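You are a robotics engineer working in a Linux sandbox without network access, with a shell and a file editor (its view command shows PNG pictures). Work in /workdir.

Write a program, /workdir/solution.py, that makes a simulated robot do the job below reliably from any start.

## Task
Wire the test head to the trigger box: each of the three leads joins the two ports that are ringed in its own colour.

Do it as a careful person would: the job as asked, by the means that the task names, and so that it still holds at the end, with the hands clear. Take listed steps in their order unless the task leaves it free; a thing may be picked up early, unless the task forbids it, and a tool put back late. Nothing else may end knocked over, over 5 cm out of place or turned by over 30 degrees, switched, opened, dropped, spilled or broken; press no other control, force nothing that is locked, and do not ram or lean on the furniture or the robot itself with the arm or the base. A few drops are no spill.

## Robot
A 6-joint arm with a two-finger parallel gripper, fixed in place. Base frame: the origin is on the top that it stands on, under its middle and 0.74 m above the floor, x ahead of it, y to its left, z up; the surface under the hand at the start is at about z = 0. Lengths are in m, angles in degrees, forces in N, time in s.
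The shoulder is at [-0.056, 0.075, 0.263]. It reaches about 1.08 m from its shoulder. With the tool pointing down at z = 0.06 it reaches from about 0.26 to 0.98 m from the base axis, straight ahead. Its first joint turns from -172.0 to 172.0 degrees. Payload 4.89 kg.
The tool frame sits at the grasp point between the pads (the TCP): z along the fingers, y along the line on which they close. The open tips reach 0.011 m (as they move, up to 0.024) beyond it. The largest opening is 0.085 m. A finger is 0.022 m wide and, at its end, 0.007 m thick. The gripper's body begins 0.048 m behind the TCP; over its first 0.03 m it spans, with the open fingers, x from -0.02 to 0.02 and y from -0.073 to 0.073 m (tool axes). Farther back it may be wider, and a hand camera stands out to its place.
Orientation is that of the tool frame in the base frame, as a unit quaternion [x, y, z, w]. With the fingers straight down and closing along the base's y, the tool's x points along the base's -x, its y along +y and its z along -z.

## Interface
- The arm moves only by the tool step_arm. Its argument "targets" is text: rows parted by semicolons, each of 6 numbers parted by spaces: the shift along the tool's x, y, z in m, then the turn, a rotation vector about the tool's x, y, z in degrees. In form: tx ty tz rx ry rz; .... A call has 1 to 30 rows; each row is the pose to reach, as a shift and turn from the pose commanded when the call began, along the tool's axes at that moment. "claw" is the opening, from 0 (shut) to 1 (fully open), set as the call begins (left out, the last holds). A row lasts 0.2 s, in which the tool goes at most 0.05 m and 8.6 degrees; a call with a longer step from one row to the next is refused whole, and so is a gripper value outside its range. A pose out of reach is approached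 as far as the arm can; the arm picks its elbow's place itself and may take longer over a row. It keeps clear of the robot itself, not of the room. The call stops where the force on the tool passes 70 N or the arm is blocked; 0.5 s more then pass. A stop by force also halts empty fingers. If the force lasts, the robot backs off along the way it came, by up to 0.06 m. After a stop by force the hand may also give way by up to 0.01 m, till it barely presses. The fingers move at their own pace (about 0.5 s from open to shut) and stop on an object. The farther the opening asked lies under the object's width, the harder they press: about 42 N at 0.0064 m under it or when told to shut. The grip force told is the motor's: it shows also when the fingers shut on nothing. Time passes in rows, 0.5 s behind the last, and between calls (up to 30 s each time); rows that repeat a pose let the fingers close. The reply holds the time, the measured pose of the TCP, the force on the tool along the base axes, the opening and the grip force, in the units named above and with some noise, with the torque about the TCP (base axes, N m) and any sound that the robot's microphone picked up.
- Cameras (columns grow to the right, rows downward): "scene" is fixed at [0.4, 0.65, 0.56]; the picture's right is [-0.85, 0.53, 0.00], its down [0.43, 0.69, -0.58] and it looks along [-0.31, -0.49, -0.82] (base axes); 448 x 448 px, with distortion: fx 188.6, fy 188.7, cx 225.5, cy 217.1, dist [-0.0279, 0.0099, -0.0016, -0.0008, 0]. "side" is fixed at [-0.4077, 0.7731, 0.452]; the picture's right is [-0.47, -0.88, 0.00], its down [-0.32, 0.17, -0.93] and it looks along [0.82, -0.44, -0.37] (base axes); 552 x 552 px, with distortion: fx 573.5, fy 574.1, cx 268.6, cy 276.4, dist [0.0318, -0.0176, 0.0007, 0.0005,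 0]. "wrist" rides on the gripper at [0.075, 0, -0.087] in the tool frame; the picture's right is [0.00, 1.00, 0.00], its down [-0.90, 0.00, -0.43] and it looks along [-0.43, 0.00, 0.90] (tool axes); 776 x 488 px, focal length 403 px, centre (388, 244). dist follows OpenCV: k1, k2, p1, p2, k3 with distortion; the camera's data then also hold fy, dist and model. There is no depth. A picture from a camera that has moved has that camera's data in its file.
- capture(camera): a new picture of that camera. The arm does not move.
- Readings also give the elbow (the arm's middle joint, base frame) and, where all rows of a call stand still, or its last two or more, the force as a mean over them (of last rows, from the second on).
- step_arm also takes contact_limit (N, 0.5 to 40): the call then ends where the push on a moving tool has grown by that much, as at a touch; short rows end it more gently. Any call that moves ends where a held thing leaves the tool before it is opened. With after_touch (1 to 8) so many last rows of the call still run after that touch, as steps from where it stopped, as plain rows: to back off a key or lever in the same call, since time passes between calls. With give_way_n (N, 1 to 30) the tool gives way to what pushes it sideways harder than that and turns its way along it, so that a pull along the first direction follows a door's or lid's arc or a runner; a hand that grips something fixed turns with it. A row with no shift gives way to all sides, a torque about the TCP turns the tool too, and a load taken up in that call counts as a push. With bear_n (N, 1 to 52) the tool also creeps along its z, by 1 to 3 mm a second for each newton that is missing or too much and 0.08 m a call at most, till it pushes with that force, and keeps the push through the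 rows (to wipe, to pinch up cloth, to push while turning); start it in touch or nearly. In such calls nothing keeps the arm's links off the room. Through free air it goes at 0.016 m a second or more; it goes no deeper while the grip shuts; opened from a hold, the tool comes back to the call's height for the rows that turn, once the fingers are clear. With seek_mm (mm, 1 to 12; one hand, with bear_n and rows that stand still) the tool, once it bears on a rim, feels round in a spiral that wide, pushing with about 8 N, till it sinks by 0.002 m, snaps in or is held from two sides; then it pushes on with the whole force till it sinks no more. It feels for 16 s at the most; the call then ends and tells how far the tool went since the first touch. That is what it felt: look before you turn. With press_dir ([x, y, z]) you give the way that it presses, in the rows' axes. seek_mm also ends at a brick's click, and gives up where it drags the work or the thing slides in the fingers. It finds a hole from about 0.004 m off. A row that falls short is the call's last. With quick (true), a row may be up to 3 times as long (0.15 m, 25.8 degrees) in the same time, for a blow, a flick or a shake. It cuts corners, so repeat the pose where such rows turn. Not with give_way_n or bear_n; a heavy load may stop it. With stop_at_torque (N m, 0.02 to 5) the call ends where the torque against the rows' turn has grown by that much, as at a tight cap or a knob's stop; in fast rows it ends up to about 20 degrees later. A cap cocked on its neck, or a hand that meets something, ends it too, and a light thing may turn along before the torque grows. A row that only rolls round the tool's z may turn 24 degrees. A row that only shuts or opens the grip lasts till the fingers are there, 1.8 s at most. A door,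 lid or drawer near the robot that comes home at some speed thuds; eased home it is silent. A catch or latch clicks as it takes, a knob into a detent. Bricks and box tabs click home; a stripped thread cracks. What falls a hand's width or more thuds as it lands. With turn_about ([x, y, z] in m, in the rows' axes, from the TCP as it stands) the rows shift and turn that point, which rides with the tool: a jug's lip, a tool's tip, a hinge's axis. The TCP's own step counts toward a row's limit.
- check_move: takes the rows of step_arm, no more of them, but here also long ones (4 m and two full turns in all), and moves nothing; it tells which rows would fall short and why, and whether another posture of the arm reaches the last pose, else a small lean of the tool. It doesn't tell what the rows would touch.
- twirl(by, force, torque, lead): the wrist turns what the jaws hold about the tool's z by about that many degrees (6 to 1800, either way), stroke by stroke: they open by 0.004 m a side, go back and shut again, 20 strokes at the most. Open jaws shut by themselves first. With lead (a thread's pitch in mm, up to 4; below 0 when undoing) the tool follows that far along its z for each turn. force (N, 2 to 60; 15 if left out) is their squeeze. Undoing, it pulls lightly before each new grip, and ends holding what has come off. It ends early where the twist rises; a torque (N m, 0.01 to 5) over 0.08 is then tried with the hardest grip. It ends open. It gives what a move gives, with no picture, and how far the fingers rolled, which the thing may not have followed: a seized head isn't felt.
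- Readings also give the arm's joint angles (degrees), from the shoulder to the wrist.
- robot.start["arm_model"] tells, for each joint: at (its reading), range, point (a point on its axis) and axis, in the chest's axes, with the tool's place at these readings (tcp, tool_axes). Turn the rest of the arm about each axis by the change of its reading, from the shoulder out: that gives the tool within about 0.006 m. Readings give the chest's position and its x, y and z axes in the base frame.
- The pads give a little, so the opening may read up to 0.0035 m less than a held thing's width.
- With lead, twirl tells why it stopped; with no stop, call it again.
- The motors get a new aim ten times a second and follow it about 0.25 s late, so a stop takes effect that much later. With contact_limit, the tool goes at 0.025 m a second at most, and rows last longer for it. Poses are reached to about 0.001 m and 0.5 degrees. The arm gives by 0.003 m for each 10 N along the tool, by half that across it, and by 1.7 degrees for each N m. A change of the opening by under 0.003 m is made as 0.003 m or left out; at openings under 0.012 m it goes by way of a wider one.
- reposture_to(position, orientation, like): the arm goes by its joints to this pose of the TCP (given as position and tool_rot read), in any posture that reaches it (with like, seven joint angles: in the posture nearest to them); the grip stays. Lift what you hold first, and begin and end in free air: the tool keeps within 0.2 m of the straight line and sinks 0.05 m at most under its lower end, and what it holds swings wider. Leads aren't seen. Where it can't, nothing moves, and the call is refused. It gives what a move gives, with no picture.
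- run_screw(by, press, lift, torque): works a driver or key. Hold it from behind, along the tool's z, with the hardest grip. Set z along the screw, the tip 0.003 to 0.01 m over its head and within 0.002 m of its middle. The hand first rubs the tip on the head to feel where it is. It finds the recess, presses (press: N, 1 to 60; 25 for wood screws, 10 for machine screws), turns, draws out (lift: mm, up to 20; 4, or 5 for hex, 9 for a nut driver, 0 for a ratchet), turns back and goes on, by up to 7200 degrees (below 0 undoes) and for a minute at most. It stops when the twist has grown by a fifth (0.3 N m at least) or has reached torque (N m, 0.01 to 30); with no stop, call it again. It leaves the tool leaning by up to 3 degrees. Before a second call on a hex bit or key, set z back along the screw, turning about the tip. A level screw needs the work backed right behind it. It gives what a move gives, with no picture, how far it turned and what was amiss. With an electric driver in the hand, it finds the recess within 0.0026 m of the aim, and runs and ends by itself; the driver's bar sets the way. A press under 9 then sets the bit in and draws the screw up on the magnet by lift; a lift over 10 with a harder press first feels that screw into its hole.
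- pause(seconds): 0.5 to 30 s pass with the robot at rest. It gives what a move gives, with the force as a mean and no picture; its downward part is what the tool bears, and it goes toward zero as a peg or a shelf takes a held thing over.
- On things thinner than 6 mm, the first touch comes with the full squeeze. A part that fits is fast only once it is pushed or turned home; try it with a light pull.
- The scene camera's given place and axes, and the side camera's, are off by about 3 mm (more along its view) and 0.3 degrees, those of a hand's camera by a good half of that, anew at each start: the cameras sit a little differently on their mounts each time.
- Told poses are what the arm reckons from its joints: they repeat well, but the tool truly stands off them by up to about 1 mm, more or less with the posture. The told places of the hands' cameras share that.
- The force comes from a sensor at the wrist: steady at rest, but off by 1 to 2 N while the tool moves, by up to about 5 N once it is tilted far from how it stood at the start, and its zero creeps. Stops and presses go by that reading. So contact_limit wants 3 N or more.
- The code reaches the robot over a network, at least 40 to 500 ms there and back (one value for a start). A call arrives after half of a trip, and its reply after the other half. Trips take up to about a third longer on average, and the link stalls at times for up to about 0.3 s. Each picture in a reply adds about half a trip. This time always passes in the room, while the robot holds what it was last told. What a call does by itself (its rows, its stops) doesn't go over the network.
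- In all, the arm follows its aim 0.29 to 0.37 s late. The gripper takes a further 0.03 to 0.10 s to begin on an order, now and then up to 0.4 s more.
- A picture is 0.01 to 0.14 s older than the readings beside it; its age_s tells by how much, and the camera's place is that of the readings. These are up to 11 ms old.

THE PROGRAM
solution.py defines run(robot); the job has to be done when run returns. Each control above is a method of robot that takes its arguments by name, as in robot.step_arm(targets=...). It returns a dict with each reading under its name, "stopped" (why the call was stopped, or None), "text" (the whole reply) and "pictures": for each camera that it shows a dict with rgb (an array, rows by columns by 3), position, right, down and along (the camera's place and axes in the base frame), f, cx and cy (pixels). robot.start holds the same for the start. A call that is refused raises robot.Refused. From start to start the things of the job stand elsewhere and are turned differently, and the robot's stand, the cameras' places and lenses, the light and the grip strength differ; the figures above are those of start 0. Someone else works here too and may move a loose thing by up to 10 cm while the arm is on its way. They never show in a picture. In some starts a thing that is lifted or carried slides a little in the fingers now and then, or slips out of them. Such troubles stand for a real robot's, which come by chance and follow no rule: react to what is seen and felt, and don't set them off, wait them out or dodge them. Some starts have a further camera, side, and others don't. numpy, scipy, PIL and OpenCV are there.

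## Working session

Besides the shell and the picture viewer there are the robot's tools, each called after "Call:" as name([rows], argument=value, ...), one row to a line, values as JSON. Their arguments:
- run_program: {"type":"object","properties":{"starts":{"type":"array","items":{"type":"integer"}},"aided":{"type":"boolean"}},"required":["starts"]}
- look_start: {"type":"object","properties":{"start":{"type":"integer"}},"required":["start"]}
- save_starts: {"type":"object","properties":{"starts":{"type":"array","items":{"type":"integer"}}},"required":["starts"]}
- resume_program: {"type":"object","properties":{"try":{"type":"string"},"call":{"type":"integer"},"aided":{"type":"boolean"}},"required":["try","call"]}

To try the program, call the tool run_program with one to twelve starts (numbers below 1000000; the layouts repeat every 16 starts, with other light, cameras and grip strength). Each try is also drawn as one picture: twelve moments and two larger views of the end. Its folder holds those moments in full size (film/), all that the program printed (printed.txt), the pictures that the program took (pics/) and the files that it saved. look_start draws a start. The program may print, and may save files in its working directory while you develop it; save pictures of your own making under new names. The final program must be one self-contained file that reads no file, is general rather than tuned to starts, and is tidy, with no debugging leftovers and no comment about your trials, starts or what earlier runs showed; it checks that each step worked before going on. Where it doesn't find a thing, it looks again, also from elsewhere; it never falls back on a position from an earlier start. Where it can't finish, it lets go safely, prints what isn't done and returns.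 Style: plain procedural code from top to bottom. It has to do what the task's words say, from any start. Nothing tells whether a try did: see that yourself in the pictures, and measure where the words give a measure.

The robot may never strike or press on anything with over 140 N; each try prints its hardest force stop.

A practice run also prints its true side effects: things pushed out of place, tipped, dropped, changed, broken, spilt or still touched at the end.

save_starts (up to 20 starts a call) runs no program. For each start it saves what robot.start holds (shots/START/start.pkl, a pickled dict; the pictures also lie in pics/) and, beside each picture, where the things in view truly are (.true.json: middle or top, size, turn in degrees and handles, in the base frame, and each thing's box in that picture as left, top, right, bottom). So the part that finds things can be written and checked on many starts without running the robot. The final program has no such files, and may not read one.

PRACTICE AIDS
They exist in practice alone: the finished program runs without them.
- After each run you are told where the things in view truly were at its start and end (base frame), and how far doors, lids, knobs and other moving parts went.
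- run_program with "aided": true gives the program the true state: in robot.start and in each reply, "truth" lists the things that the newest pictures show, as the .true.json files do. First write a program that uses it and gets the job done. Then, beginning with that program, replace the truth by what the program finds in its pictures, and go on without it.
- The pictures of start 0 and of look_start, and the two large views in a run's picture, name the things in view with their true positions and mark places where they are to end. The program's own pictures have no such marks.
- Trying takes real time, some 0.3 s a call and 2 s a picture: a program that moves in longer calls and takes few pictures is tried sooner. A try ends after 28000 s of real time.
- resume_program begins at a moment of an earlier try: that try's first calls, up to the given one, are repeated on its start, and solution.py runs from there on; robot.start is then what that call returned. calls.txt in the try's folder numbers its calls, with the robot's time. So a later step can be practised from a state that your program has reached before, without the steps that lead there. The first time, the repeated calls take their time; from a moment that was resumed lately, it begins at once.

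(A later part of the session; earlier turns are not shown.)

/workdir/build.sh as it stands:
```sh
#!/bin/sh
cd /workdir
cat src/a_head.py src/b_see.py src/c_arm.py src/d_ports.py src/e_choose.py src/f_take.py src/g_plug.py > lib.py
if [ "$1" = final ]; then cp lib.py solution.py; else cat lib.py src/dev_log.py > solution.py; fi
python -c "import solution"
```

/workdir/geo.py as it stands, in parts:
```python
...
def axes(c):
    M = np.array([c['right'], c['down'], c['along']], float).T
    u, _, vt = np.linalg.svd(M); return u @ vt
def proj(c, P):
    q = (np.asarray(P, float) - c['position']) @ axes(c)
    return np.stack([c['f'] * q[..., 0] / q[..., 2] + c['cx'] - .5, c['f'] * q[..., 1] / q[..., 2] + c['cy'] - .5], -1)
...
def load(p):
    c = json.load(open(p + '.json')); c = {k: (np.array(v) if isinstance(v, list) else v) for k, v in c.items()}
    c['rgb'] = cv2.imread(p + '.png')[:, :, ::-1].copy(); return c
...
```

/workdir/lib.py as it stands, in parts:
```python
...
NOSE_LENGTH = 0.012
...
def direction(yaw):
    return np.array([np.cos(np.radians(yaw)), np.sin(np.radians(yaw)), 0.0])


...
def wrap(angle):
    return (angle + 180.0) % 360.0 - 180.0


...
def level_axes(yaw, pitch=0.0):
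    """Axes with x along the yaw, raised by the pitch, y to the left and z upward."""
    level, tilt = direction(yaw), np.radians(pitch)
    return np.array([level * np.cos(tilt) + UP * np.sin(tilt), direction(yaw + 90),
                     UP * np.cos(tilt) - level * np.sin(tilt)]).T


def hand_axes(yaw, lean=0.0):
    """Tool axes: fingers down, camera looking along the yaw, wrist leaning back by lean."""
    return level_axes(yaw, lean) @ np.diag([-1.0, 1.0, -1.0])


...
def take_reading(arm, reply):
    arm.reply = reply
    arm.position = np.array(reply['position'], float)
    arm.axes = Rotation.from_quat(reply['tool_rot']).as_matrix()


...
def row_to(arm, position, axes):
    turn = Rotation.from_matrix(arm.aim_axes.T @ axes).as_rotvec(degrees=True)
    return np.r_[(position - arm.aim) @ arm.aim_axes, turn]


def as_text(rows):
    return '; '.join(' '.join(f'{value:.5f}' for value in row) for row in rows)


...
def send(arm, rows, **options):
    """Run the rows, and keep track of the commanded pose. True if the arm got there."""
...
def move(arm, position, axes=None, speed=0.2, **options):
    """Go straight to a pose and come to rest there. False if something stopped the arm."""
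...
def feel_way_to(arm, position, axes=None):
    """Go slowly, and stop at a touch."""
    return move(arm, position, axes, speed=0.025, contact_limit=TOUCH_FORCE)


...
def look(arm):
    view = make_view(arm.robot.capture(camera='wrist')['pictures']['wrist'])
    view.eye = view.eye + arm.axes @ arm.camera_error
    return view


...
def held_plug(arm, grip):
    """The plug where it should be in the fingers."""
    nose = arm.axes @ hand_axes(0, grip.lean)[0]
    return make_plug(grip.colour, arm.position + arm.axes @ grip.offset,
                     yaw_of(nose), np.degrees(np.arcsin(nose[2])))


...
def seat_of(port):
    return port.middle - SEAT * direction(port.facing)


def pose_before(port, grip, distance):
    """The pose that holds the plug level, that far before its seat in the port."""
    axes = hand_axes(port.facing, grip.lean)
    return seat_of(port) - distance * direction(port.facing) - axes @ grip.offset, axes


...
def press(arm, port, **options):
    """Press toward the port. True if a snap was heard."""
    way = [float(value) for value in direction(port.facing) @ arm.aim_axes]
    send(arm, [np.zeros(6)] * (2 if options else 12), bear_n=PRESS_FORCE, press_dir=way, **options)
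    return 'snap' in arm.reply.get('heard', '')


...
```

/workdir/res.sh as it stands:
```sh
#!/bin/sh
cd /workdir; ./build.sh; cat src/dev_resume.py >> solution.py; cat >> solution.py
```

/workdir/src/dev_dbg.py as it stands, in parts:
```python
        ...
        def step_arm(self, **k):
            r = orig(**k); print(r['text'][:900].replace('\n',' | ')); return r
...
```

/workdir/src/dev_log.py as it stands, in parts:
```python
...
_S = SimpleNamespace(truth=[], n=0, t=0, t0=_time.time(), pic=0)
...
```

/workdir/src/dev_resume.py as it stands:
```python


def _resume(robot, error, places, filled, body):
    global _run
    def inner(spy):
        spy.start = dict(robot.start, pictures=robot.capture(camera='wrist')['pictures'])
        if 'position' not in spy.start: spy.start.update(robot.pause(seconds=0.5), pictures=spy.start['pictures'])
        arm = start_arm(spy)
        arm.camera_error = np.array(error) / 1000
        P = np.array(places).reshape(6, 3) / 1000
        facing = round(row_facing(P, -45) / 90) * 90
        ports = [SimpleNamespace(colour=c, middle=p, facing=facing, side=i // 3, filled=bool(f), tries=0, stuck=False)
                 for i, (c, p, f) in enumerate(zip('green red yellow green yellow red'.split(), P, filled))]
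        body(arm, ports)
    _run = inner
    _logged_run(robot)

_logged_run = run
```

```bash
cd /workdir; ls runs/013_start47/ runs/013_start47/pics | head -150 | tr '\n' ' '; cut -c1-260 runs/013_start44/printed.txt | tail -n +120; cat mont.py; cat geo.py
```

```text
runs/013_start47/: calls.txt film film.png pics printed.txt solution.py  runs/013_start47/pics: 000_scene.json 000_scene.png 000_side.json 000_side.png 000_wrist.json 000_wrist.png 004_wrist.json 004_wrist.png 008_wrist.json 008_wrist.png 012_wrist.json 012_wrist.png 014_wrist.json 014_wrist.png 017_wrist.json 017_wrist.png 019_wrist.json 019_wrist.png 021_wrist.json 021_wrist.png 024_wrist.json 024_wrist.png 026_wrist.json 026_wrist.png 029_wrist.json 029_wrist.png 031_wrist.json 031_wrist.png 034_wrist.json 034_wrist.png 036_wrist.json 036_wrist.png 041_wrist.json 041_wrist.png 045_wrist.json 045_wrist.png 051_wrist.json 051_wrist.png 058_wrist.json 058_wrist.png 068_wrist.json 068_wrist.png 071_wrist.json 071_wrist.png 079_wrist.json 079_wrist.png 086_wrist.json 086_wrist.png 090_wrist.json 090_wrist.png 096_wrist.json 096_wrist.png 112_wrist.json 112_wrist.png 127_wrist.json 127_wrist.png 131_wrist.json 131_wrist.png 134_wrist.json 134_wrist.png 137_wrist.json 137_wrist.png 141_wrist.json 141_wrist.png 144_wrist.json 144_wrist.png 147_wrist.json 147_wrist.png 151_wrist.json 151_wrist.png 165_wrist.json 165_wrist.png 180_wrist.json 180_wrist.png 184_wrist.json 184_wrist.png 187_wrist.json 187_wrist.png 190_wrist.json 190_wrist.png 193_wrist.json 193_wrist.png 197_wrist.json 197_wrist.png 200_wrist.json 200_wrist.png 205_wrist.json 205_wrist.png 212_wrist.json 212_wrist.png 216_wrist.json 216_wrist.png 221_wrist.json 221_wrist.png 246_wrist.json 246_wrist.png 250_wrist.json 250_wrist.png 253_wrist.json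 253_wrist.png 258_wrist.json 258_wrist.png 265_wrist.json 265_wrist.png 272_wrist.json 272_wrist.png 276_wrist.json 276_wrist.png 281_wrist.json 281_wrist.png 287_wrist.json 287_wrist.png 295_wrist.json 295_wrist.png 298_wrist.json 298_wrist.png 306_wrist.json 306_wrist.png 313_wrist.json 313_wrist.png 321_wrist.json 321_wrist.png 324_wrist.json 324_wrist.png #297 t=488 r=1922 gap_at green1 0.3
#297 t=488 r=1922 gap_at yellow1 3.7
#297 t=488 r=1922 gap_at red1 0.4
#303 t=500 r=1951     step_arm position: [0.5688, -0.4017, 0.0676] | wrist_force: [-1.8, 27.5, 3.9] | mean force: [-2.56, 26.09, 3.48] | opening: 0.0087 | finger_force: 26.9
#305 t=505 r=1963 push_from_behind None
#310 t=510 r=1986 gap_at green1 0.1
#310 t=510 r=1986 gap_at yellow1 3.0
#310 t=510 r=1986 gap_at red1 0.4
#316 t=522 r=2011     step_arm position: [0.5693, -0.4055, 0.0673] | wrist_force: [2.0, 29.0, 3.9] | mean force: [0.91, 24.78, 3.22] | opening: 0.0093 | finger_force: 26.5 | heard: snap
#318 t=526 r=2020 push_from_behind None
#323 t=532 r=2040 gap_at green1 0.1
#323 t=532 r=2040 gap_at yellow1 -0.0
#323 t=532 r=2040 gap_at red1 0.3
#326 t=536 r=2056 survey g[ 893.3 -369.4]278,0.95
#326 t=536 r=2056 choose <green [ 893.3 -369.4    7.5] 278 | err [-2.2 -0.4 -0.5] yaw 1.2 tilt 90> [green0]
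#327 t=536 r=2058     check_move would fall short: row 1 (row 1: joint 3 at its end (1 is at the shoulder); short by 0.012 m and 1.0 degrees; no clear posture reaches the last pose from here; it does with the tool turned by [4.0, -30.0, 0.0] degrees about the 
#329 t=542 r=2067     step_arm position: [0.8905, -0.4008, 0.1352] | wrist_force: [-0.5, -0.1, -0.2] | opening: 0.0293 | finger_force: 0.2 | out of reach, approached as far as the arm can: row 4 (row 4: joint 3 at its end (1 is at the shoulder); short by 0.011
#330 t=542 r=2079 find_again <green [ 892.6 -370.     7.5] 277 | err [-1.7 -1.2 -0.5] yaw 0.2 tilt 90>
#330 t=542 r=2079 way_in None
#335 t=551 r=2102 find_again <green [ 892.5 -370.1    7.5] 277 | err [-1.6 -1.2 -0.5] yaw 0.1 tilt 90>
#337 t=555 r=2110 take grip(lean 0 offset [-5.1 -0.  19.7] depth 0.0015)
#340 t=560 r=2127 carry True
#341 t=560 r=2140 in hand [ 0.7 -0.9 -1.2] pitch -0.9 match 0.96 pic 71 open (0.0159, 26.9) expected  | err [-1.2 -0.9  0.3] yaw -0.1 tilt 91
#341 t=560 r=2140 check_grip True
#342 t=563 r=2148     step_arm position: [0.8921, -0.406, 0.0707] | wrist_force: [-0.7, 0.6, -0.5] | opening: 0.0159 | finger_force: 26.7 | out of reach, approached as far as the arm can: row 5 (row 5: joint 3 at its end (1 is at the shoulder); short by 0.006 
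#342 t=563 r=2148 insert None off [-21.7  -1.9   0.6] F [-0.7, 0.6, -0.5]
#346 t=572 r=2177 lay_down None
#351 t=580 r=2206 survey g[ 894.6 -369.2]270,0.95
#351 t=580 r=2206 choose <green [ 894.6 -369.2    7.5] 270 | err [-1.3 -0.5 -0.5] yaw 1.3 tilt 90> [green0]
#352 t=580 r=2208     check_move would fall short: row 1 (row 1: joint 3 at its end (1 is at the shoulder); short by 0.011 m and 0.0 degrees; no clear posture reaches the last pose from here; it does with the tool turned by [0.0, -30.0, 0.0] degrees about the 
#354 t=585 r=2217     step_arm position: [0.8877, -0.4034, 0.134] | wrist_force: [-0.6, 0.0, -0.4] | opening: 0.0287 | finger_force: 0.1 | out of reach, approached as far as the arm can: row 4 (row 4: joint 3 at its end (1 is at the shoulder); short by 0.01 m 
#355 t=585 r=2229 find_again <green [ 893.8 -369.2    7.5] 270 | err [-1.2 -1.3 -0.5] yaw 0.7 tilt 90>
#355 t=585 r=2229 way_in None
#360 t=592 r=2254 find_again <green [ 893.7 -369.5    7.5] 270 | err [-1.  -1.3 -0.5] yaw 0.5 tilt 90>
#362 t=596 r=2262 take grip(lean 0 offset [-5.2 -0.  19.1] depth 0.0015)
#365 t=602 r=2281 carry True
#366 t=602 r=2297 in hand [ 1.4 -1.4 -1.9] pitch -0.8 match 0.96 pic 75 open (0.0159, 26.8) expected  | err [-1.6  0.4  0.6] yaw 0.8 tilt 90
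#366 t=602 r=2297 check_grip True
#368 t=618 r=2332     step_arm position: [0.8912, -0.4114, 0.0723] | wrist_force: [-0.7, 0.0, -0.6] | mean force: [-0.51, 0.15, -0.64] | opening: 0.0159 | finger_force: 26.8 | out of reach, approached as far as the arm can: row 2 (row 2: joint 3 at its end (1 
#369 t=618 r=2343 gap_at green0 None
#369 t=618 r=2343 insert None off [-14.5  -2.8   0.9] F [-0.7, 0.0, -0.6]
#373 t=628 r=2370 lay_down None
#378 t=635 r=2394 survey g[ 894.4 -368.5]269,0.97
#378 t=635 r=2394 choose <green [ 894.4 -368.5    7.5] 269 | err [-2.  -0.7 -0.5] yaw 0.9 tilt 90> [green0]
#379 t=635 r=2396     check_move would fall short: row 1 (row 1: joint 3 at its end (1 is at the shoulder); short by 0.012 m and 0.0 degrees; no clear posture reaches the last pose from here; it does with the tool turned by [-1.0, -30.0, 0.0] degrees about the
#381 t=640 r=2402     step_arm position: [0.8874, -0.4026, 0.1351] | wrist_force: [-0.9, 0.5, -0.6] | opening: 0.0293 | finger_force: 0.0 | out of reach, approached as far as the arm can: row 4 (row 4: joint 3 at its end (1 is at the shoulder); short by 0.011 
#382 t=640 r=2411 find_again <green [ 894.  -368.6    7.5] 268 | err [-1.8 -1.1 -0.5] yaw 0.2 tilt 90>
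#382 t=640 r=2411 way_in None
#387 t=647 r=2432 find_again <green [ 893.8 -368.7    7.5] 268 | err [-1.8 -1.3 -0.5] yaw 0.1 tilt 90>
#389 t=652 r=2441 take grip(lean 0 offset [-5.   0.  17.8] depth 0.0015)
#392 t=657 r=2459 carry True
#393 t=657 r=2471 in hand [ 0.7 -1.3 -0.4] pitch -3.7 match 0.96 pic 80 open (0.0159, 26.7) expected  | err [-0.9 -0.  -0. ] yaw -0.2 tilt 90
#393 t=657 r=2471 check_grip True
#394 t=660 r=2478     step_arm position: [0.8923, -0.406, 0.0674] | wrist_force: [-0.5, -0.1, -0.4] | opening: 0.0159 | finger_force: 26.9 | out of reach, approached as far as the arm can: row 5 (row 5: joint 3 at its end (1 is at the shoulder); short by 0.006
#394 t=660 r=2478 insert None off [-21.7  -1.7  -0.8] F [-0.5, -0.1, -0.4]
#398 t=668 r=2507 lay_down None
#403 t=676 r=2534 survey g[ 893.3 -368.4]268,0.95
#403 t=676 r=2534 choose <green [ 893.3 -368.4    7.5] 268 | err [-2.1 -0.8 -0.5] yaw 0.7 tilt 90> [green0]
#404 t=676 r=2536     check_move would fall short: row 1 (row 1: joint 3 at its end (1 is at the shoulder); short by 0.006 m and 0.0 degrees; no clear posture reaches the last pose from here; it does with the tool turned by [-1.0, -30.0, 0.0] degrees about the
#406 t=681 r=2542     step_arm position: [0.8869, -0.4045, 0.1327] | wrist_force: [-0.4, -0.1, -0.2] | opening: 0.0293 | finger_force: 0.1 | out of reach, approached as far as the arm can: row 4 (row 4: joint 3 at its end (1 is at the shoulder); short by 0.006
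#407 t=681 r=2554 find_again <green [ 893.3 -368.3    7.5] 267 | err [-2.1 -0.9 -0.5] yaw -0.1 tilt 90>
#407 t=681 r=2554 way_in None
#412 t=688 r=2576 find_again <green [ 893.2 -368.7    7.5] 267 | err [-1.7 -1.  -0.5] yaw -0.2 tilt 90>
#414 t=692 r=2585 take grip(lean 0 offset [-5.9 -0.  18.4] depth 0.0015)
#417 t=698 r=2602 carry True
#418 t=698 r=2614 in hand [ 0.8 -0.9 -0.7] pitch -2.1 match 0.96 pic 84 open (0.0159, 26.6) expected  | err [-1.3 -0.1 -0.4] yaw -0.2 tilt 91
#418 t=698 r=2614 check_grip True
#419 t=700 r=2622     step_arm position: [0.8926, -0.4051, 0.0679] | wrist_force: [-0.2, -0.6, -0.9] | opening: 0.0159 | finger_force: 26.6 | out of reach, approached as far as the arm can: row 5 (row 5: joint 3 at its end (1 is at the shoulder); short by 0.00
#419 t=700 r=2622 insert None off [-21.8  -1.4  -0.9] F [-0.2, -0.6, -0.9]
#423 t=709 r=2654 lay_down None
#428 t=716 r=2683 survey g[ 894.3 -369. ]268,0.96
#431 t=720 r=2699 gap_at green0 None
#431 t=720 r=2699 gap_at red0 0.5
#431 t=720 r=2700 gap_at yellow0 -0.1
#434 t=724 r=2717 gap_at green1 0.2
#434 t=724 r=2717 gap_at yellow1 -0.0
#434 t=724 r=2717 gap_at red1 0.4
#437 t=729 r=2733 survey g[ 894.6 -369.5]268,0.96
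Not done: the green lead is not home in the left unit.
#437 t=729 r=2733 end
import sys, cv2, numpy as np
out, cols, sc = sys.argv[1], int(sys.argv[2]), float(sys.argv[3])
ims = []
for f in sys.argv[4:]:
    im = cv2.imread(f); im = cv2.resize(im, None, fx=sc, fy=sc, interpolation=cv2.INTER_AREA if sc < 1 else cv2.INTER_CUBIC)
    cv2.putText(im, f.split('/')[-1][:12], (5, 15), 0, 0.5, (255, 255, 255), 1); ims.append(im)
h = max(i.shape[0] for i in ims); w = max(i.shape[1] for i in ims)
ims = [cv2.copyMakeBorder(i, 0, h - i.shape[0], 0, w - i.shape[1], cv2.BORDER_CONSTANT) for i in ims]
while len(ims) % cols: ims.append(np.zeros_like(ims[0]))
cv2.imwrite(out, np.vstack([np.hstack(ims[i:i + cols]) for i in range(0, len(ims), cols)]))
import numpy as np, cv2, pickle, json
from scipy.spatial.transform import Rotation as Rot
def axes(c):
    M = np.array([c['right'], c['down'], c['along']], float).T
    u, _, vt = np.linalg.svd(M); return u @ vt
def proj(c, P):
    q = (np.asarray(P, float) - c['position']) @ axes(c)
    return np.stack([c['f'] * q[..., 0] / q[..., 2] + c['cx'] - .5, c['f'] * q[..., 1] / q[..., 2] + c['cy'] - .5], -1)
def ray(c, uv):
    uv = np.asarray(uv, float)
    d = np.stack([(uv[..., 0] - c['cx'] + .5) / c['f'], (uv[..., 1] - c['cy'] + .5) / c['f'], np.ones(uv.shape[:-1])], -1) @ axes(c).T
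    return d
def onplane(c, uv, n, k):
    d = ray(c, uv); n = np.array(n, float)
    t = (k - np.dot(c['position'], n)) / (d @ n)
    return c['position'] + d * t[..., None]
def tri(obs):
    A = np.zeros((3, 3)); b = np.zeros(3)
    for c, uv in obs:
        d = ray(c, uv); d /= np.linalg.norm(d); M = np.eye(3) - np.outer(d, d); A += M; b += M @ c['position']
    X = np.linalg.solve(A, b)
    return X, [np.round(proj(c, X) - uv, 1) for c, uv in obs]
def load(p):
    c = json.load(open(p + '.json')); c = {k: (np.array(v) if isinstance(v, list) else v) for k, v in c.items()}
    c['rgb'] = cv2.imread(p + '.png')[:, :, ::-1].copy(); return c
def rect(c, o, ex, ey, w, h, res=0.0001):
    a, b = np.meshgrid(np.arange(-w/2, w/2, res), np.arange(-h/2, h/2, res))
    P = np.array(o) + a[..., None] * np.array(ex) + b[..., None] * np.array(ey)
    uv = proj(c, P).astype(np.float32)
    return cv2.remap(c['rgb'], uv[..., 0], uv[..., 1], cv2.INTER_CUBIC)
def grid(im, n=50):
    im = im.copy(); h, w = im.shape[:2]
    for i in range((w // 2) % n, w, n): im[::4, i] = 255
    for i in range((h // 2) % n, h, n): im[i, ::4] = 255
    return im
import glob
def wrist(run):
    return [load(f[:-4]) for f in sorted(glob.glob(f'runs/{run}/pics/*_wrist.png'))]
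```

```bash
cd /workdir; cat > t_z2.py <<'EOF'
import sys, cv2, numpy as np, geo
run = sys.argv[1]; P = np.array(eval(sys.argv[2])); half=float(sys.argv[3])
ims=[]
for n in sys.argv[4:]:
    c = geo.load(f'runs/{run}/pics/{n}_wrist')
    uv = geo.proj(c, P); d = (P - c['position']) @ geo.axes(c)[:,2]
    r = half * c['f'] / d
    M = np.array([[250/r,0,250-uv[0]*250/r],[0,250/r,250-uv[1]*250/r]])
    im = cv2.warpAffine(c['rgb'][:,:,::-1].copy(), M, (500,500), flags=cv2.INTER_CUBIC)
    cv2.putText(im, n, (5,15),0,.5,(255,255,255),1); ims.append(im)
while len(ims)%3: ims.append(ims[0]*0)
cv2.imwrite('v/a.png', np.vstack([np.hstack(ims[i:i+3]) for i in range(0,len(ims),3)]))
EOF
python t_z2.py 013_start47 "[0.435,0.425,0.05]" 0.045 068 071 079 086 096 131 184 197 205; sed -n 60,100p runs/013_start47/calls.txt | cut -c1-200
```

```text
60 85.5 s step_arm
61 87.5 s step_arm
62 89.7 s step_arm
63 91.3 s step_arm
64 91.6 s capture
65 93.7 s step_arm
66 95.3 s step_arm
67 97.0 s step_arm
68 98.8 s step_arm
69 101.2 s step_arm
70 101.5 s capture
71 104.0 s step_arm
72 108.6 s step_arm
73 108.9 s capture
74 110.7 s step_arm
75 112.5 s step_arm
76 112.8 s check_move
77 114.5 s step_arm
78 114.8 s capture
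79 115.6 s check_move
80 117.4 s step_arm
81 119.0 s step_arm
82 121.2 s step_arm
83 122.8 s step_arm
84 126.1 s step_arm
85 127.5 s step_arm
86 129.5 s step_arm
87 131.5 s step_arm
88 132.9 s step_arm
89 133.2 s check_move
90 134.7 s step_arm
91 135.0 s capture
92 135.7 s check_move
93 137.5 s step_arm
94 139.1 s step_arm
95 141.2 s step_arm
96 142.8 s step_arm
97 146.2 s step_arm
98 147.6 s step_arm
99 149.6 s step_arm
100 151.6 s step_arm
```

View /workdir/v/a.png

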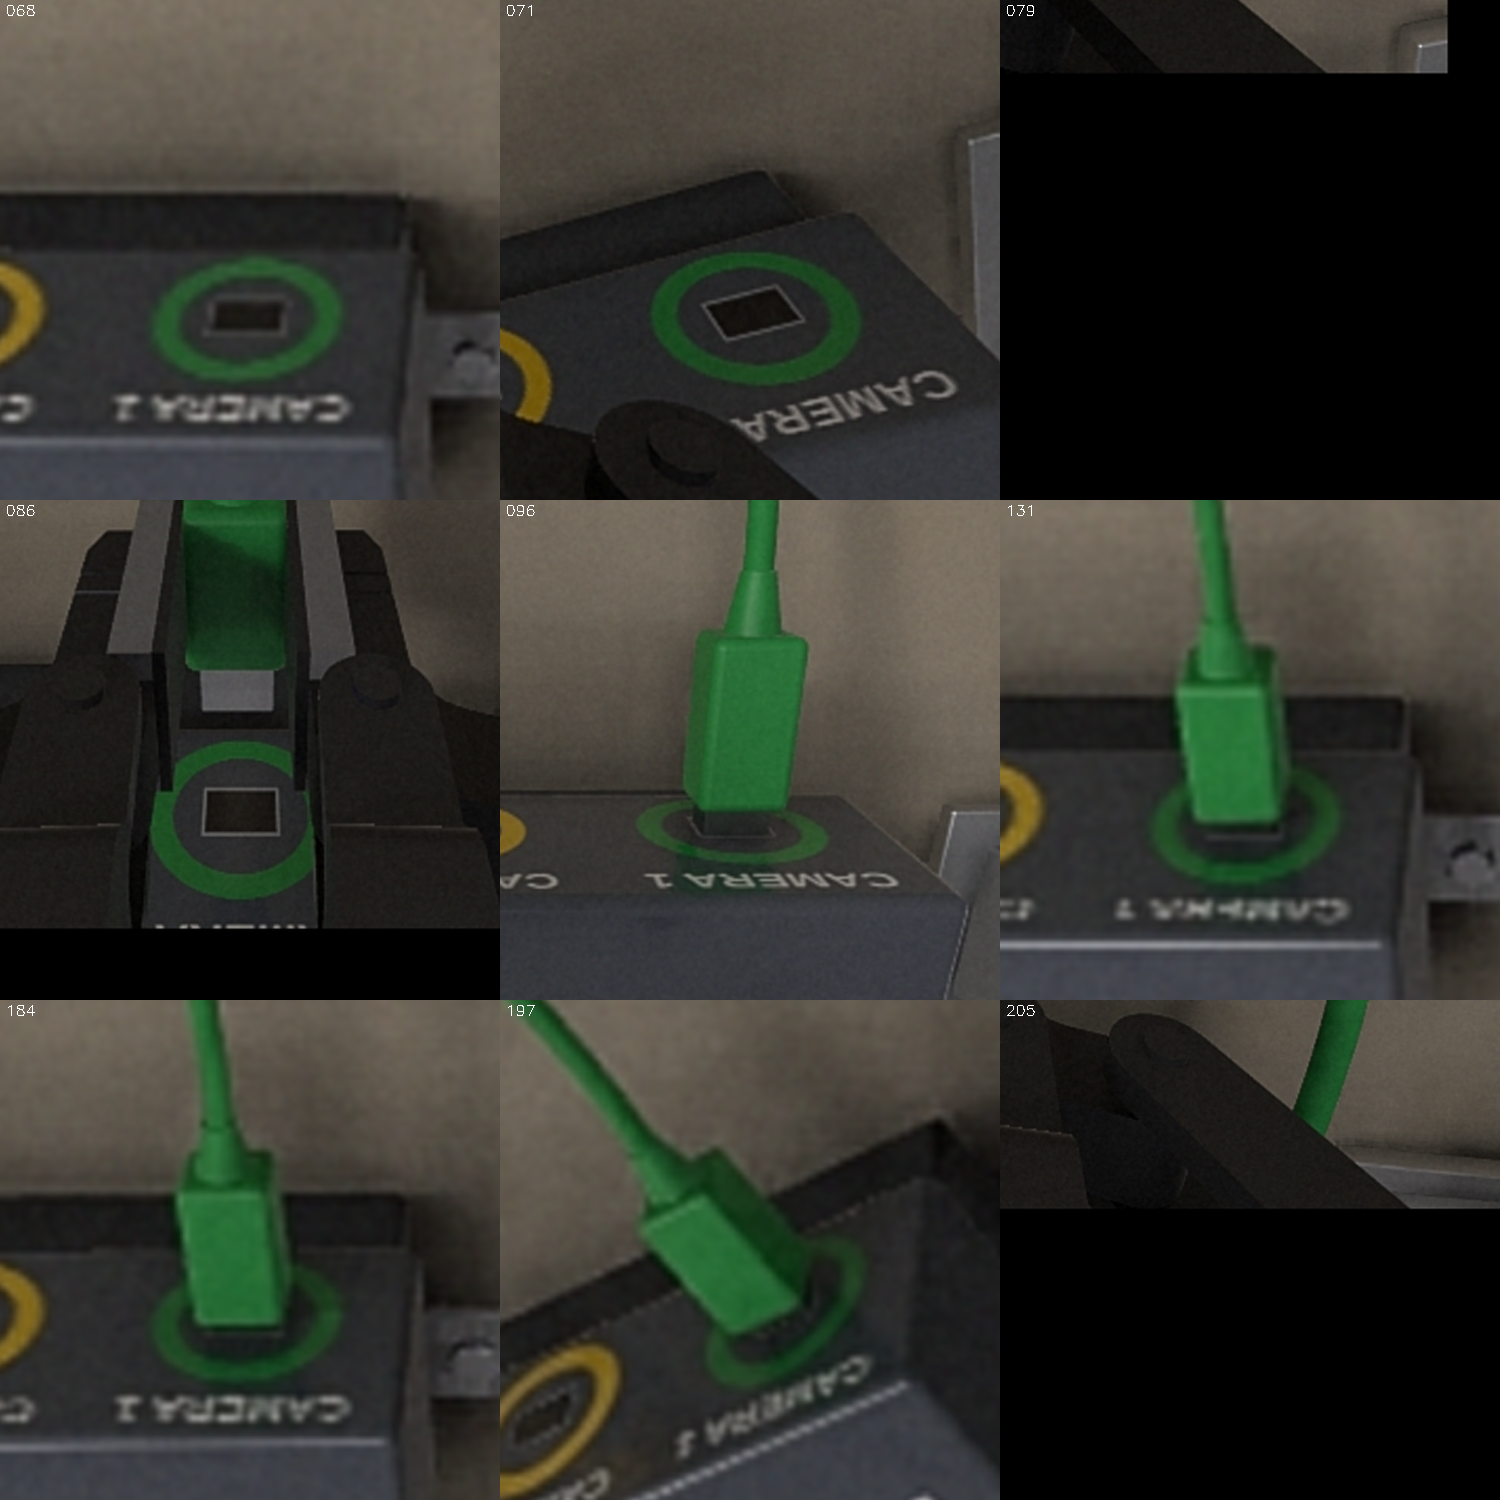

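```bash
cd /workdir; cat > exp_head.py <<'EOF'
def tr(arm, port, tag):
    v = look(arm)
    t = min([t for t in _S.truth if t['name'] == port.colour + ' plug'], key=lambda t: np.linalg.norm(t['centre'] - port.middle))
    rot = Rotation.from_matrix(arm.axes @ hand_axes(port.facing).T).as_rotvec(degrees=True) @ level_axes(port.facing)
    print(tag, 'plug', (t['centre'] - seat_of(port)) @ level_axes(port.facing) * 1000, 'yaw', round(wrap(t['yaw'] + 90 - port.facing), 1), 'tilt', t['tilt'],
          'tcp', (arm.position - seat_of(port)) @ level_axes(port.facing) * 1000, 'rot', rot, 'F', arm.reply['wrist_force'], 'M', arm.reply['moment'], arm.reply.get('heard', ''))
    return t
EOF
(cat exp_head.py; cat <<'EOF'
def body(arm, ports):
    port = ports[3]
    grip = SimpleNamespace(colour='green', lean=0, offset=np.array([-4.6, 0, 23.4]) / 1000)
    print(tr(arm, port, 'start'))
    feel_way_to(arm, *pose_before(port, grip, NOSE_LENGTH + 0.004))
    tr(arm, port, 'near')
    press(arm, port, seek_mm=5)
    tr(arm, port, 'pressed')
    for i in range(8):
        send(arm, [np.r_[0.0015 * direction(port.facing) @ arm.aim_axes, 0, 0, 0]] * 2)
        tr(arm, port, f'step{i}')
        if abs(arm.reply['wrist_force'][0]) > 40: break
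def run(robot):
    _resume(robot, [1.5, 1.7, 0.2], [448,694.9,51, 448.3,614.8,50.4, 448.2,534.9,50.8, 448.8,424.9,50.2, 448.9,369.7,50, 449,314.6,50.1], [1,0,0,0,0,0], body)
EOF
) | ./res.sh
```

```text
(no output)
```

Call:
resume_program(try="013_start47", call=70, aided=true)

```text
start 47: the program ran to its end; ended at 125 s after 22 calls; force stops 0; side effects: green lead b is still touched; picture: runs/014_start47/film.png
truly, at the start (base frame, m): red lead middle [0.204, 0.487, 0.003]; red plug middle [0.317, 0.71, 0.008], turned -82.0 degrees; red plug middle [0.376, 0.304, 0.008], turned -82.0 degrees; green lead middle [0.24, 0.533, 0.003]; green plug middle [0.396, 0.655, 0.008], turned -105.0 degrees; green plug middle [0.317, 0.357, 0.008], turned -100.0 degrees; yellow lead middle [0.291, 0.442, 0.003]; yellow plug middle [0.366, 0.564, 0.008], turned -82.0 degrees; yellow plug middle [0.395, 0.344, 0.008], turned -82.0 degrees; projector leaflet middle [0.517, 0.015, 0.133], turned -90.0 degrees; rod thumb nut middle [0.353, 0.045, 0.008], turned 90.0 degrees; grating plate middle [0.353, 0.155, 0.009], turned -90.0 degrees; rod thumb nut middle [0.353, -0.015, 0.008], turned 90.0 degrees; lens plate middle [0.278, 0.155, 0.009], turned -90.0 degrees; cracked filter middle [0.203, 0.155, 0.009], turned -90.0 degrees; scrap tray middle [0.313, -0.145, 0.011], turned -90.0 degrees
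truly, at the end (base frame, m): red lead middle [0.204, 0.487, 0.003]; red plug middle [0.317, 0.71, 0.008], turned -82.0 degrees; red plug middle [0.376, 0.304, 0.008], turned -82.0 degrees; green lead middle [0.308, 0.561, 0.025]; green plug middle [0.434, 0.695, 0.051], turned -90.0 degrees; green plug middle [0.43, 0.425, 0.052], turned -90.0 degrees; yellow lead middle [0.291, 0.441, 0.003]; yellow plug middle [0.366, 0.564, 0.008], turned -82.0 degrees; yellow plug middle [0.395, 0.344, 0.008], turned -81.0 degrees; grating plate middle [0.353, 0.155, 0.009], turned -90.0 degrees; lens plate middle [0.278, 0.155, 0.009], turned -90.0 degrees; cracked filter middle [0.203, 0.155, 0.009], turned -90.0 degrees; rod thumb nut middle [0.353, 0.045, 0.008], turned 90.0 degrees; projector leaflet middle [0.517, 0.015, 0.133], turned -90.0 degrees
start plug [-40.   -0.9  -0.2] yaw 0.0 tilt 89 tcp [-44.4   0.3  23.2] rot [ 0.  -0.1  0.3] F [-1.2, -0.4, 0.5] M [0.04, -0.18, 0.0] 
{'name': 'green plug', 'centre': [0.394, 0.424, 0.05], 'size': [0.016, 0.015, 0.053], 'yaw': -90.0, 'tilt': 89, 'foot_top_z': [0.042, 0.058]}
near plug [-15.   -0.9   0.8] yaw 0.0 tilt 89 tcp [-20.   -0.9  23.5] rot [ 0.   0.  -0.2] F [-1.2, -0.1, 0.7] M [0.01, -0.18, 0.0] 
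#4 t=110 r=487     step_arm position: [0.4262, 0.4257, 0.0753] | wrist_force: [-3.0, 0.4, -0.3] | mean force: [-11.83, 0.89, 2.37] | opening: 0.016 | finger_force: 41.9 | the tool went since the first touch: [0.006, 0.0003, 0.0017] | stopped in row 2: it sank and bears again, or is held from two sides
pressed plug [-5.   0.1  1.8] yaw 0.0 tilt 85 tcp [-7.8  0.8 25.1] rot [0.1 4.7 0.5] F [-3.0, 0.4, -0.3] M [-0.16, -0.21, 0.0] 
step0 plug [-5.   0.1  1.8] yaw 0.0 tilt 85 tcp [-7.9  0.8 25. ] rot [0.1 4.5 0.5] F [-7.2, 1.1, 0.9] M [-0.27, -0.19, 0.06] 
step1 plug [-5.   0.1  1.8] yaw 0.0 tilt 84 tcp [-7.8  0.8 25.1] rot [0.1 4.7 0.5] F [-10.6, 0.9, 1.9] M [0.14, -0.11, -0.02] 
step2 plug [-5.   0.1  1.8] yaw 0.0 tilt 84 tcp [-7.8  0.7 25.1] rot [0.1 4.8 0.5] F [-13.0, 2.5, 1.6] M [-0.22, -0.1, 0.1] 
step3 plug [-5.   0.1  1.8] yaw 0.0 tilt 84 tcp [-7.6  0.7 25.2] rot [0.1 5.2 0.6] F [-18.1, 3.6, 2.8] M [-0.18, 0.01, 0.12] 
step4 plug [-5.   0.1  1.8] yaw 1.0 tilt 84 tcp [-7.5  0.7 25.2] rot [0.1 5.4 0.6] F [-20.9, 0.8, 4.4] M [-0.21, 0.12, 0.07] 
step5 plug [-5.   0.1  1.8] yaw 0.0 tilt 84 tcp [-7.3  0.8 25.3] rot [0.  5.7 0.5] F [-27.8, -3.0, 5.7] M [0.26, 0.24, -0.09] 
step6 plug [-5.   0.1  1.8] yaw 0.0 tilt 84 tcp [-7.1  0.7 25.5] rot [0.1 5.8 0.5] F [-30.1, -0.2, 5.1] M [0.35, 0.33, -0.01] 
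step7 plug [-4.   0.1  1.8] yaw 0.0 tilt 84 tcp [-6.8  0.8 25.3] rot [-0.1  6.1  0.5] F [-33.6, -3.2, 7.3] M [0.03, 0.35, -0.08] 
#21 t=125 r=694 end
```

```bash
cd /workdir; (cat exp_head.py; cat <<'EOF'
def body(arm, ports):
    port = ports[3]
    grip = SimpleNamespace(colour='green', lean=0, offset=np.array([-4.6, 0, 23.4]) / 1000)
    feel_way_to(arm, *pose_before(port, grip, NOSE_LENGTH + 0.004))
    print(feel_way_to(arm, *pose_before(port, grip, 0.001)))
    tr(arm, port, 'felt')
    for d in (0, -0.002, -0.004, -0.006, -0.008):
        p, a = pose_before(port, grip, d)
        rows = [row_to(arm, p, a)] * 2
        r = arm.robot.step_arm(targets=as_text(rows)); take_reading(arm, r); arm.aim, arm.aim_axes = p, a
        tr(arm, port, f'step{d}')
        if 'snap' in r.get('heard', ''): break
def run(robot):
    _resume(robot, [1.5, 1.7, 0.2], [448,694.9,51, 448.3,614.8,50.4, 448.2,534.9,50.8, 448.8,424.9,50.2, 448.9,369.7,50, 449,314.6,50.1], [1,0,0,0,0,0], body)
EOF
) | ./res.sh
```

```text
(no output)
```

Call:
resume_program(try="013_start47", call=70, aided=true)

```text
start 47: the program ran to its end; ended at 112 s after 10 calls; force stops 0; side effects: green lead b is still touched; picture: runs/015_start47/film.png
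truly, at the start (base frame, m): red lead middle [0.204, 0.487, 0.003]; red plug middle [0.317, 0.71, 0.008], turned -82.0 degrees; red plug middle [0.376, 0.304, 0.008], turned -82.0 degrees; green lead middle [0.24, 0.533, 0.003]; green plug middle [0.396, 0.655, 0.008], turned -105.0 degrees; green plug middle [0.317, 0.357, 0.008], turned -100.0 degrees; yellow lead middle [0.291, 0.442, 0.003]; yellow plug middle [0.366, 0.564, 0.008], turned -82.0 degrees; yellow plug middle [0.395, 0.344, 0.008], turned -82.0 degrees; projector leaflet middle [0.517, 0.015, 0.133], turned -90.0 degrees; rod thumb nut middle [0.353, 0.045, 0.008], turned 90.0 degrees; grating plate middle [0.353, 0.155, 0.009], turned -90.0 degrees; rod thumb nut middle [0.353, -0.015, 0.008], turned 90.0 degrees; lens plate middle [0.278, 0.155, 0.009], turned -90.0 degrees; cracked filter middle [0.203, 0.155, 0.009], turned -90.0 degrees; scrap tray middle [0.313, -0.145, 0.011], turned -90.0 degrees
truly, at the end (base frame, m): red lead middle [0.204, 0.487, 0.003]; red plug middle [0.317, 0.71, 0.008], turned -82.0 degrees; red plug middle [0.376, 0.304, 0.008], turned -82.0 degrees; green lead middle [0.309, 0.561, 0.024]; green plug middle [0.434, 0.695, 0.051], turned -90.0 degrees; green plug middle [0.434, 0.425, 0.051], turned -90.0 degrees; yellow lead middle [0.291, 0.441, 0.003]; yellow plug middle [0.366, 0.564, 0.008], turned -82.0 degrees; yellow plug middle [0.395, 0.344, 0.008], turned -81.0 degrees; grating plate middle [0.353, 0.155, 0.009], turned -90.0 degrees; lens plate middle [0.278, 0.155, 0.009], turned -90.0 degrees; cracked filter middle [0.203, 0.155, 0.009], turned -90.0 degrees; rod thumb nut middle [0.353, 0.045, 0.008], turned 90.0 degrees; projector leaflet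 middle [0.517, 0.015, 0.133], turned -90.0 degrees
#2 t=106 r=33     step_arm position: [0.4185, 0.4252, 0.0737] | wrist_force: [-0.6, 0.2, 0.2] | opening: 0.016 | finger_force: 41.4 | stopped in row 4: touch
False
felt plug [-11.    0.1   0.8] yaw 0.0 tilt 89 tcp [-15.5   0.3  23.5] rot [ 0.   0.  -0.2] F [-0.6, 0.2, 0.2] M [0.0, -0.07, 0.01] 
step0 plug [-4.   0.1  0.8] yaw 0.0 tilt 88 tcp [-8.8  0.6 23.7] rot [0.3 0.8 0.2] F [-15.9, 3.1, 3.2] M [0.03, 0.08, 0.08] 
step-0.002 plug [-4.   0.1  0.8] yaw 0.0 tilt 88 tcp [-8.4  0.6 23.8] rot [0.2 1.  0.2] F [-18.3, 3.6, 3.6] M [0.04, 0.14, 0.1] 
#8 t=112 r=78     step_arm position: [0.4297, 0.4251, 0.0739] | wrist_force: [-13.6, 3.7, 2.5] | opening: 0.016 | finger_force: 41.2 | heard: snap
step-0.004 plug [-0.   0.1  0.8] yaw 0.0 tilt 88 tcp [-4.3  0.2 23.7] rot [0.3 0.7 0.2] F [-13.6, 3.7, 2.5] M [0.02, 0.0, 0.09] snap
#9 t=112 r=87 end
```

```bash
cd /workdir; cat >> exp_head.py <<'EOF'
def tc(arm, port, grip, tag):
    rot = Rotation.from_matrix(arm.axes @ hand_axes(port.facing, grip.lean).T).as_rotvec(degrees=True) @ level_axes(port.facing)
    print(tag, 't', arm.reply['t'], 'plug by tcp', (held_plug(arm, grip).middle - seat_of(port)) @ level_axes(port.facing) * 1000, 'rot', rot, 'F', arm.reply['wrist_force'], arm.reply.get('heard', ''))
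EOF
(cat exp_head.py; cat <<'EOF'
def body(arm, ports):
    port = ports[3]
    grip = SimpleNamespace(colour='green', lean=0, offset=np.array([-4.6, 0, 23.4]) / 1000)
    way = [float(v) for v in direction(port.facing) @ hand_axes(port.facing)]
    for (y, z), opt in (((0, 0), {}), ((0, 1), {}), ((0, -2.5), {}), ((2, -0.5), {}), ((-2, -0.5), {}), ((0, 0), dict(seek_mm=5)), ((0, 2), dict(seek_mm=5)), ((2, -3), dict(seek_mm=5))):
        p, a = pose_before(port, grip, NOSE_LENGTH + 0.003)
        p = p + level_axes(port.facing) @ [0, y / 1000, z / 1000]
        move(arm, p, a, speed=0.05)
        send(arm, [np.zeros(6)] * (2 if opt else 10), bear_n=10, press_dir=way, **opt)
        tc(arm, port, grip, f'{y} {z} {opt}')
        move(arm, arm.aim - 0.014 * direction(port.facing), speed=0.05)
    tr(arm, port, 'end')
def run(robot):
    _resume(robot, [1.5, 1.7, 0.2], [448,694.9,51, 448.3,614.8,50.4, 448.2,534.9,50.8, 448.8,424.9,50.2, 448.9,369.7,50, 449,314.6,50.1], [1,0,0,0,0,0], body)
EOF
) | ./res.sh
```

```text
(no output)
```

Call:
resume_program(try="013_start47", call=70, aided=true)

```text
start 47: the program ran to its end; ended at 155 s after 26 calls; force stops 0; side effects: green lead b is still touched; picture: runs/016_start47/film.png
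truly, at the start (base frame, m): red lead middle [0.204, 0.487, 0.003]; red plug middle [0.317, 0.71, 0.008], turned -82.0 degrees; red plug middle [0.376, 0.304, 0.008], turned -82.0 degrees; green lead middle [0.24, 0.533, 0.003]; green plug middle [0.396, 0.655, 0.008], turned -105.0 degrees; green plug middle [0.317, 0.357, 0.008], turned -100.0 degrees; yellow lead middle [0.291, 0.442, 0.003]; yellow plug middle [0.366, 0.564, 0.008], turned -82.0 degrees; yellow plug middle [0.395, 0.344, 0.008], turned -82.0 degrees; projector leaflet middle [0.517, 0.015, 0.133], turned -90.0 degrees; rod thumb nut middle [0.353, 0.045, 0.008], turned 90.0 degrees; grating plate middle [0.353, 0.155, 0.009], turned -90.0 degrees; rod thumb nut middle [0.353, -0.015, 0.008], turned 90.0 degrees; lens plate middle [0.278, 0.155, 0.009], turned -90.0 degrees; cracked filter middle [0.203, 0.155, 0.009], turned -90.0 degrees; scrap tray middle [0.313, -0.145, 0.011], turned -90.0 degrees
truly, at the end (base frame, m): red lead middle [0.204, 0.487, 0.003]; red plug middle [0.317, 0.71, 0.008], turned -82.0 degrees; red plug middle [0.376, 0.304, 0.008], turned -82.0 degrees; green lead middle [0.302, 0.561, 0.023]; green plug middle [0.434, 0.695, 0.05], turned -90.0 degrees; green plug middle [0.415, 0.425, 0.051], turned -90.0 degrees; yellow lead middle [0.291, 0.441, 0.003]; yellow plug middle [0.366, 0.564, 0.008], turned -82.0 degrees; yellow plug middle [0.395, 0.344, 0.008], turned -82.0 degrees; grating plate middle [0.353, 0.155, 0.009], turned -90.0 degrees; lens plate middle [0.278, 0.155, 0.009], turned -90.0 degrees; cracked filter middle [0.203, 0.155, 0.009], turned -90.0 degrees; rod thumb nut middle [0.353, 0.045, 0.008], turned 90.0 degrees; projector leaflet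 middle [0.517, 0.015, 0.133], turned -90.0 degrees; rod thumb nut middle [0.353, -0.015, 0.008], turned 90.0 degrees
pening: 0.016 | finger_force: 41.8
0 0 {} t 106.9 plug by tcp [-7.   0.5  0.1] rot [0.2 0.2 0.1] F [-5.2, 3.5, -0.5] 
#5 t=113 r=63     step_arm position: [0.4167, 0.4239, 0.0742] | wrist_force: [-9.3, 0.3, 2.2] | mean force: [-8.72, -0.36, 2.01] | opening: 0.016 | finger_force: 41.5
0 1 {} t 112.8 plug by tcp [-12.8  -1.1   0.6] rot [-0.2  0.3 -0.3] F [-9.3, 0.3, 2.2] 
#8 t=119 r=86     step_arm position: [0.4202, 0.4256, 0.0728] | wrist_force: [-5.6, -0.9, 2.6] | mean force: [-8.04, -0.44, 2.56] | opening: 0.016 | finger_force: 41.5
0 -2.5 {} t 119.1 plug by tcp [-9.2  0.6 -0.8] rot [-0.2 -0.1  0.2] F [-5.6, -0.9, 2.6] 
#11 t=125 r=106     step_arm position: [0.423, 0.4259, 0.0728] | wrist_force: [-5.9, 0.2, 3.6] | mean force: [-5.77, -1.28, 2.92] | opening: 0.016 | finger_force: 41.5
2 -0.5 {} t 125.1 plug by tcp [-6.3  1.1 -0.8] rot [ 0.3 -0.2 -0.3] F [-5.9, 0.2, 3.6] 
#14 t=131 r=123     step_arm position: [0.4165, 0.423, 0.0725] | wrist_force: [-9.6, 0.4, 1.6] | mean force: [-9.04, 0.34, 1.69] | opening: 0.016 | finger_force: 41.8
-2 -0.5 {} t 131.0 plug by tcp [-13.   -2.   -1.1] rot [-0.2  0.2  0.2] F [-9.6, 0.4, 1.6] 
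#17 t=138 r=142     step_arm position: [0.4254, 0.4256, 0.0737] | wrist_force: [-2.3, 0.0, -0.2] | mean force: [-6.84, 0.57, -0.51] | opening: 0.016 | finger_force: 41.8 | the tool went since the first touch: [0.0051, 0.0004, 0.0007] | stopped in row 2: it sank and bears again, or is held from two sides
0 0 {'seek_mm': 5} t 137.7 plug by tcp [-4.7  0.8 -0. ] rot [0.2 1.7 0. ] F [-2.3, 0.0, -0.2] 
#20 t=144 r=163     step_arm position: [0.4252, 0.4256, 0.074] | wrist_force: [-3.0, 0.0, 0.1] | mean force: [-6.51, 0.02, -1.05] | opening: 0.016 | finger_force: 42.1 | the tool went since the first touch: [0.0059, 0.0002, 0.0002] | stopped in row 2: it sank and bears again, or is held from two sides
0 2 {'seek_mm': 5} t 144.1 plug by tcp [-4.9  0.9  0.3] rot [0.5 1.7 0.3] F [-3.0, 0.0, 0.1] 
#23 t=153 r=197     step_arm position: [0.4256, 0.4258, 0.074] | wrist_force: [-3.0, -0.5, 0.5] | mean force: [-8.16, -0.75, 1.53] | opening: 0.016 | finger_force: 41.4 | the tool went since the first touch: [0.0081, -0.0006, 0.0032] | stopped in row 2: it sank and bears again, or is held from two sides
2 -3 {'seek_mm': 5} t 152.9 plug by tcp [-4.9  0.8  0.2] rot [-0.1  2.7 -0.3] F [-3.0, -0.5, 0.5] 
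end plug [-19.    0.1   0.8] yaw 0.0 tilt 87 tcp [-22.4   1.1  23.9] rot [-0.2  3.  -0.3] F [-0.8, -0.5, -0.7] M [0.07, -0.12, 0.01] 
#25 t=154 r=220 end
```

```bash
cd /workdir; grep -rho "[^|]*the commanded[^|]*" runs/*/printed.txt | sed 's/[0-9.-]\+/N/g' | sort | uniq -c | sort -rn | head -20 | cut -c1-500; grep -rn "commanded" base.py | head
```

```text
     14  stopped in row N: the force on the tool changed by as much as was asked; the commanded pose now lies on the row's line, as far along as the tool got
      5  stopped in row N: it sank and bears again, or is held from two sides; the commanded pose is now the measured one
      3 stopped in row N: it sank and bears again, or is held from two sides; the commanded pose is now the measured one N
      3 seek [N N  N] [N, N, N] [N, N, N] N stopped in row N: it sank and bears again, or is held from two sides; the commanded pose is now the measured one ['mean force', 'the tool went since the first touch', 'heard', 'stopped in row N']
      2  t N p [N, N, N] q [N, N, N, N] F [N, N, N] M [N, N, N] op N N stop stopped in row N: the force on the tool passed its limit at N N (the readings are from after the stop); the commanded pose is now the measured one
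```

```bash
cd /workdir; grep -rh "short\|reach\|body" runs/*/printed.txt | sed 's/.*finger_force: [0-9.]* |//; s/[0-9.-]\+/N/g' | cut -c1-330 | sort | uniq -c | sort -rn | head -20
```

```text
     12  out of reach, approached as far as the arm can: row N (row N: joint N at its end (N is at the shoulder); short by N m and N degrees)
      6  joint angles: [N, N, N, N, N, N, N] | elbow: [N, N, N] | out of reach, approached as far as the arm can: row N (row N: the arm would meet the robot's body; short by N m and N degrees) | joints allow a turn about the tool's z of: [N, N] | chest position: [N, N, N] | chest axes: [[N, N, N], [N, N, N], [N, N, N]]
      5 #N t=N r=N     check_move would fall short: row N (row N: joint N at its end (N is at the shoulder); short by N m and N degrees; no clear posture reaches the last pose from here; it does with the tool turned by [N, N, N] degrees about the base axes)
      3 would fall short: row N (row N: the arm would meet the robot's body; short by N m and N degrees; no clear posture reaches the last pose from here)
      3 would fall short: row N (row N: the arm can't take that pose from this posture; short by N m and N degrees; no clear posture reaches the last pose from here; it does with the tool turned by [N, N, N] degrees about the base axes)
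      3 every row is in reach
      1 {'stopped': None, 'text': 'every row is in reach', 'every row is in reach': '', 'pictures': {}}
```

```bash
cd /workdir; grep -n "take\|in hand\|insert" runs/013_start40/printed.txt | cut -c1-220; cat t_chk.py | head -40
```

```text
7:#38 t=41 r=298 take grip(lean 0 offset [-4.5  0.  18.7] depth 0.0015)
9:#42 t=45 r=311 in hand [ 0.3 -0.2 -0.6] pitch 1.1 match 0.93 pic 15 open (0.016, 31.7) expected  | err [ 1.2 -0.3  0.2] yaw -0.0 tilt 90
12:#44 t=52 r=331 insert home off [ 2.3 -0.1  0.5] F [0.2, 1.7, -0.8]
18:#59 t=69 r=371 take grip(lean 0 offset [-4.9  0.  18.8] depth 0.0015)
20:#64 t=76 r=394 in hand [ 1.  -0.2 -0.7] pitch -1.6 match 0.94 pic 19 open (0.016, 32.3) expected  | err [ 1.5  0.2 -0.3] yaw -0.2 tilt 90
23:#66 t=83 r=413 insert home off [2.  0.2 0.2] F [0.2, 2.0, -0.1]
29:#81 t=100 r=443 take grip(lean 0 offset [-5.5 -0.  18.5] depth 0.0015)
31:#85 t=104 r=460 in hand [-0.1 -0.   1. ] pitch -2.3 match 0.98 pic 23 open (0.016, 32.1) expected  | err [ 1.6 -0.2 -0.3] yaw -0.2 tilt 90
34:#87 t=112 r=477 insert home off [ 2.4  0.1 -0. ] F [-0.1, 1.7, -0.6]
40:#102 t=128 r=505 take grip(lean 0 offset [-5.  -0.  19.1] depth 0.0015)
42:#106 t=133 r=520 in hand [ 1.9 -0.2 -1.4] pitch 1.7 match 0.95 pic 27 open (0.016, 31.8) expected  | err [ 0.3 -0.3 -0.1] yaw -0.2 tilt 91
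45:#108 t=140 r=540 insert home off [ 2.7 -0.3  0.4] F [-0.8, 1.7, -0.4]
51:#125 t=159 r=569 take grip(lean 0 offset [-5.4 -0.  22.7] depth 0.006)
53:#129 t=164 r=591 in hand [ 0.7 -0.1  0.8] pitch -1.2 match 0.98 pic 31 open (0.016, 32.1) expected  | err [ 0.7 -0.4 -0.5] yaw -0.8 tilt 91
56:#131 t=177 r=628 insert home off [2.4 0.6 0.8] F [-0.4, 1.9, 0.2]
62:#147 t=195 r=700 take grip(lean 20 offset [-3.6  0.  23.4] depth 0.0015)
64:#151 t=200 r=747 in hand [ 0.8 -0.1  0.2] pitch 0.6 match 0.85 pic 35 open (0.016, 32.2) expected  | err [ 1.1 -0.7 -0.3] yaw 0.0 tilt 90
67:#153 t=206 r=773 insert home off [2.9 0.5 0.7] F [-1.4, 2.7, 0.5]
import glob, geo, lib_old, time
from lib import *
np.set_printoptions(precision=1,suppress=True)
print(np.abs(lib_old.level_axes(33,21)-level_axes(33,21)).max())
F=sorted(glob.glob('runs/011_start32/pics/*_wrist.png'))
P=np.array([[398.7,694.6,50.],[398.7,614.8,49.7],[398.4,534.9,50.1],[399.2,424.6,49.5],[399.1,369.8,49.8],[399.2,314.6,49.6]])/1000
C='green red yellow green yellow red'.split()
for f in F[-4:]:
    v=make_view(geo.load(f[:-4])); v.eye=v.eye+hand_axes(0)@np.array([2.6,.1,-2.1])/1000
    print(f,v.eye*1000)
    for p,c in zip(P,C):
        if abs(p[1]-v.eye[1])>0.09 or v.eye[2]>0.3: continue
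        port=SimpleNamespace(middle=p,colour=c,facing=0); hide_ring(v,port); t=time.time()
        for d in (0,0.0035,-0.0035):
            s=fit_plug(v,make_plug(c,seat_of(port)+[d,0,0],0),(0.004, 0.001, 0.0002, 2, 0.5))
            print('  ',c,(s.middle-seat_of(port))*1000,round(plug_match(v,s),2),round(time.time()-t,2))
```

```bash
cd /workdir; A=$(ls runs/013_start40/pics/*_wrist.png | sed -n '36,37p'); B=$(ls runs/013_start44/pics/*_wrist.png | sed -n '38,39p'); python mont.py v/a.png 2 1 $A $B; echo $A $B
```

```text
runs/013_start40/pics/179_wrist.png runs/013_start40/pics/187_wrist.png runs/013_start44/pics/195_wrist.png runs/013_start44/pics/198_wrist.png
```

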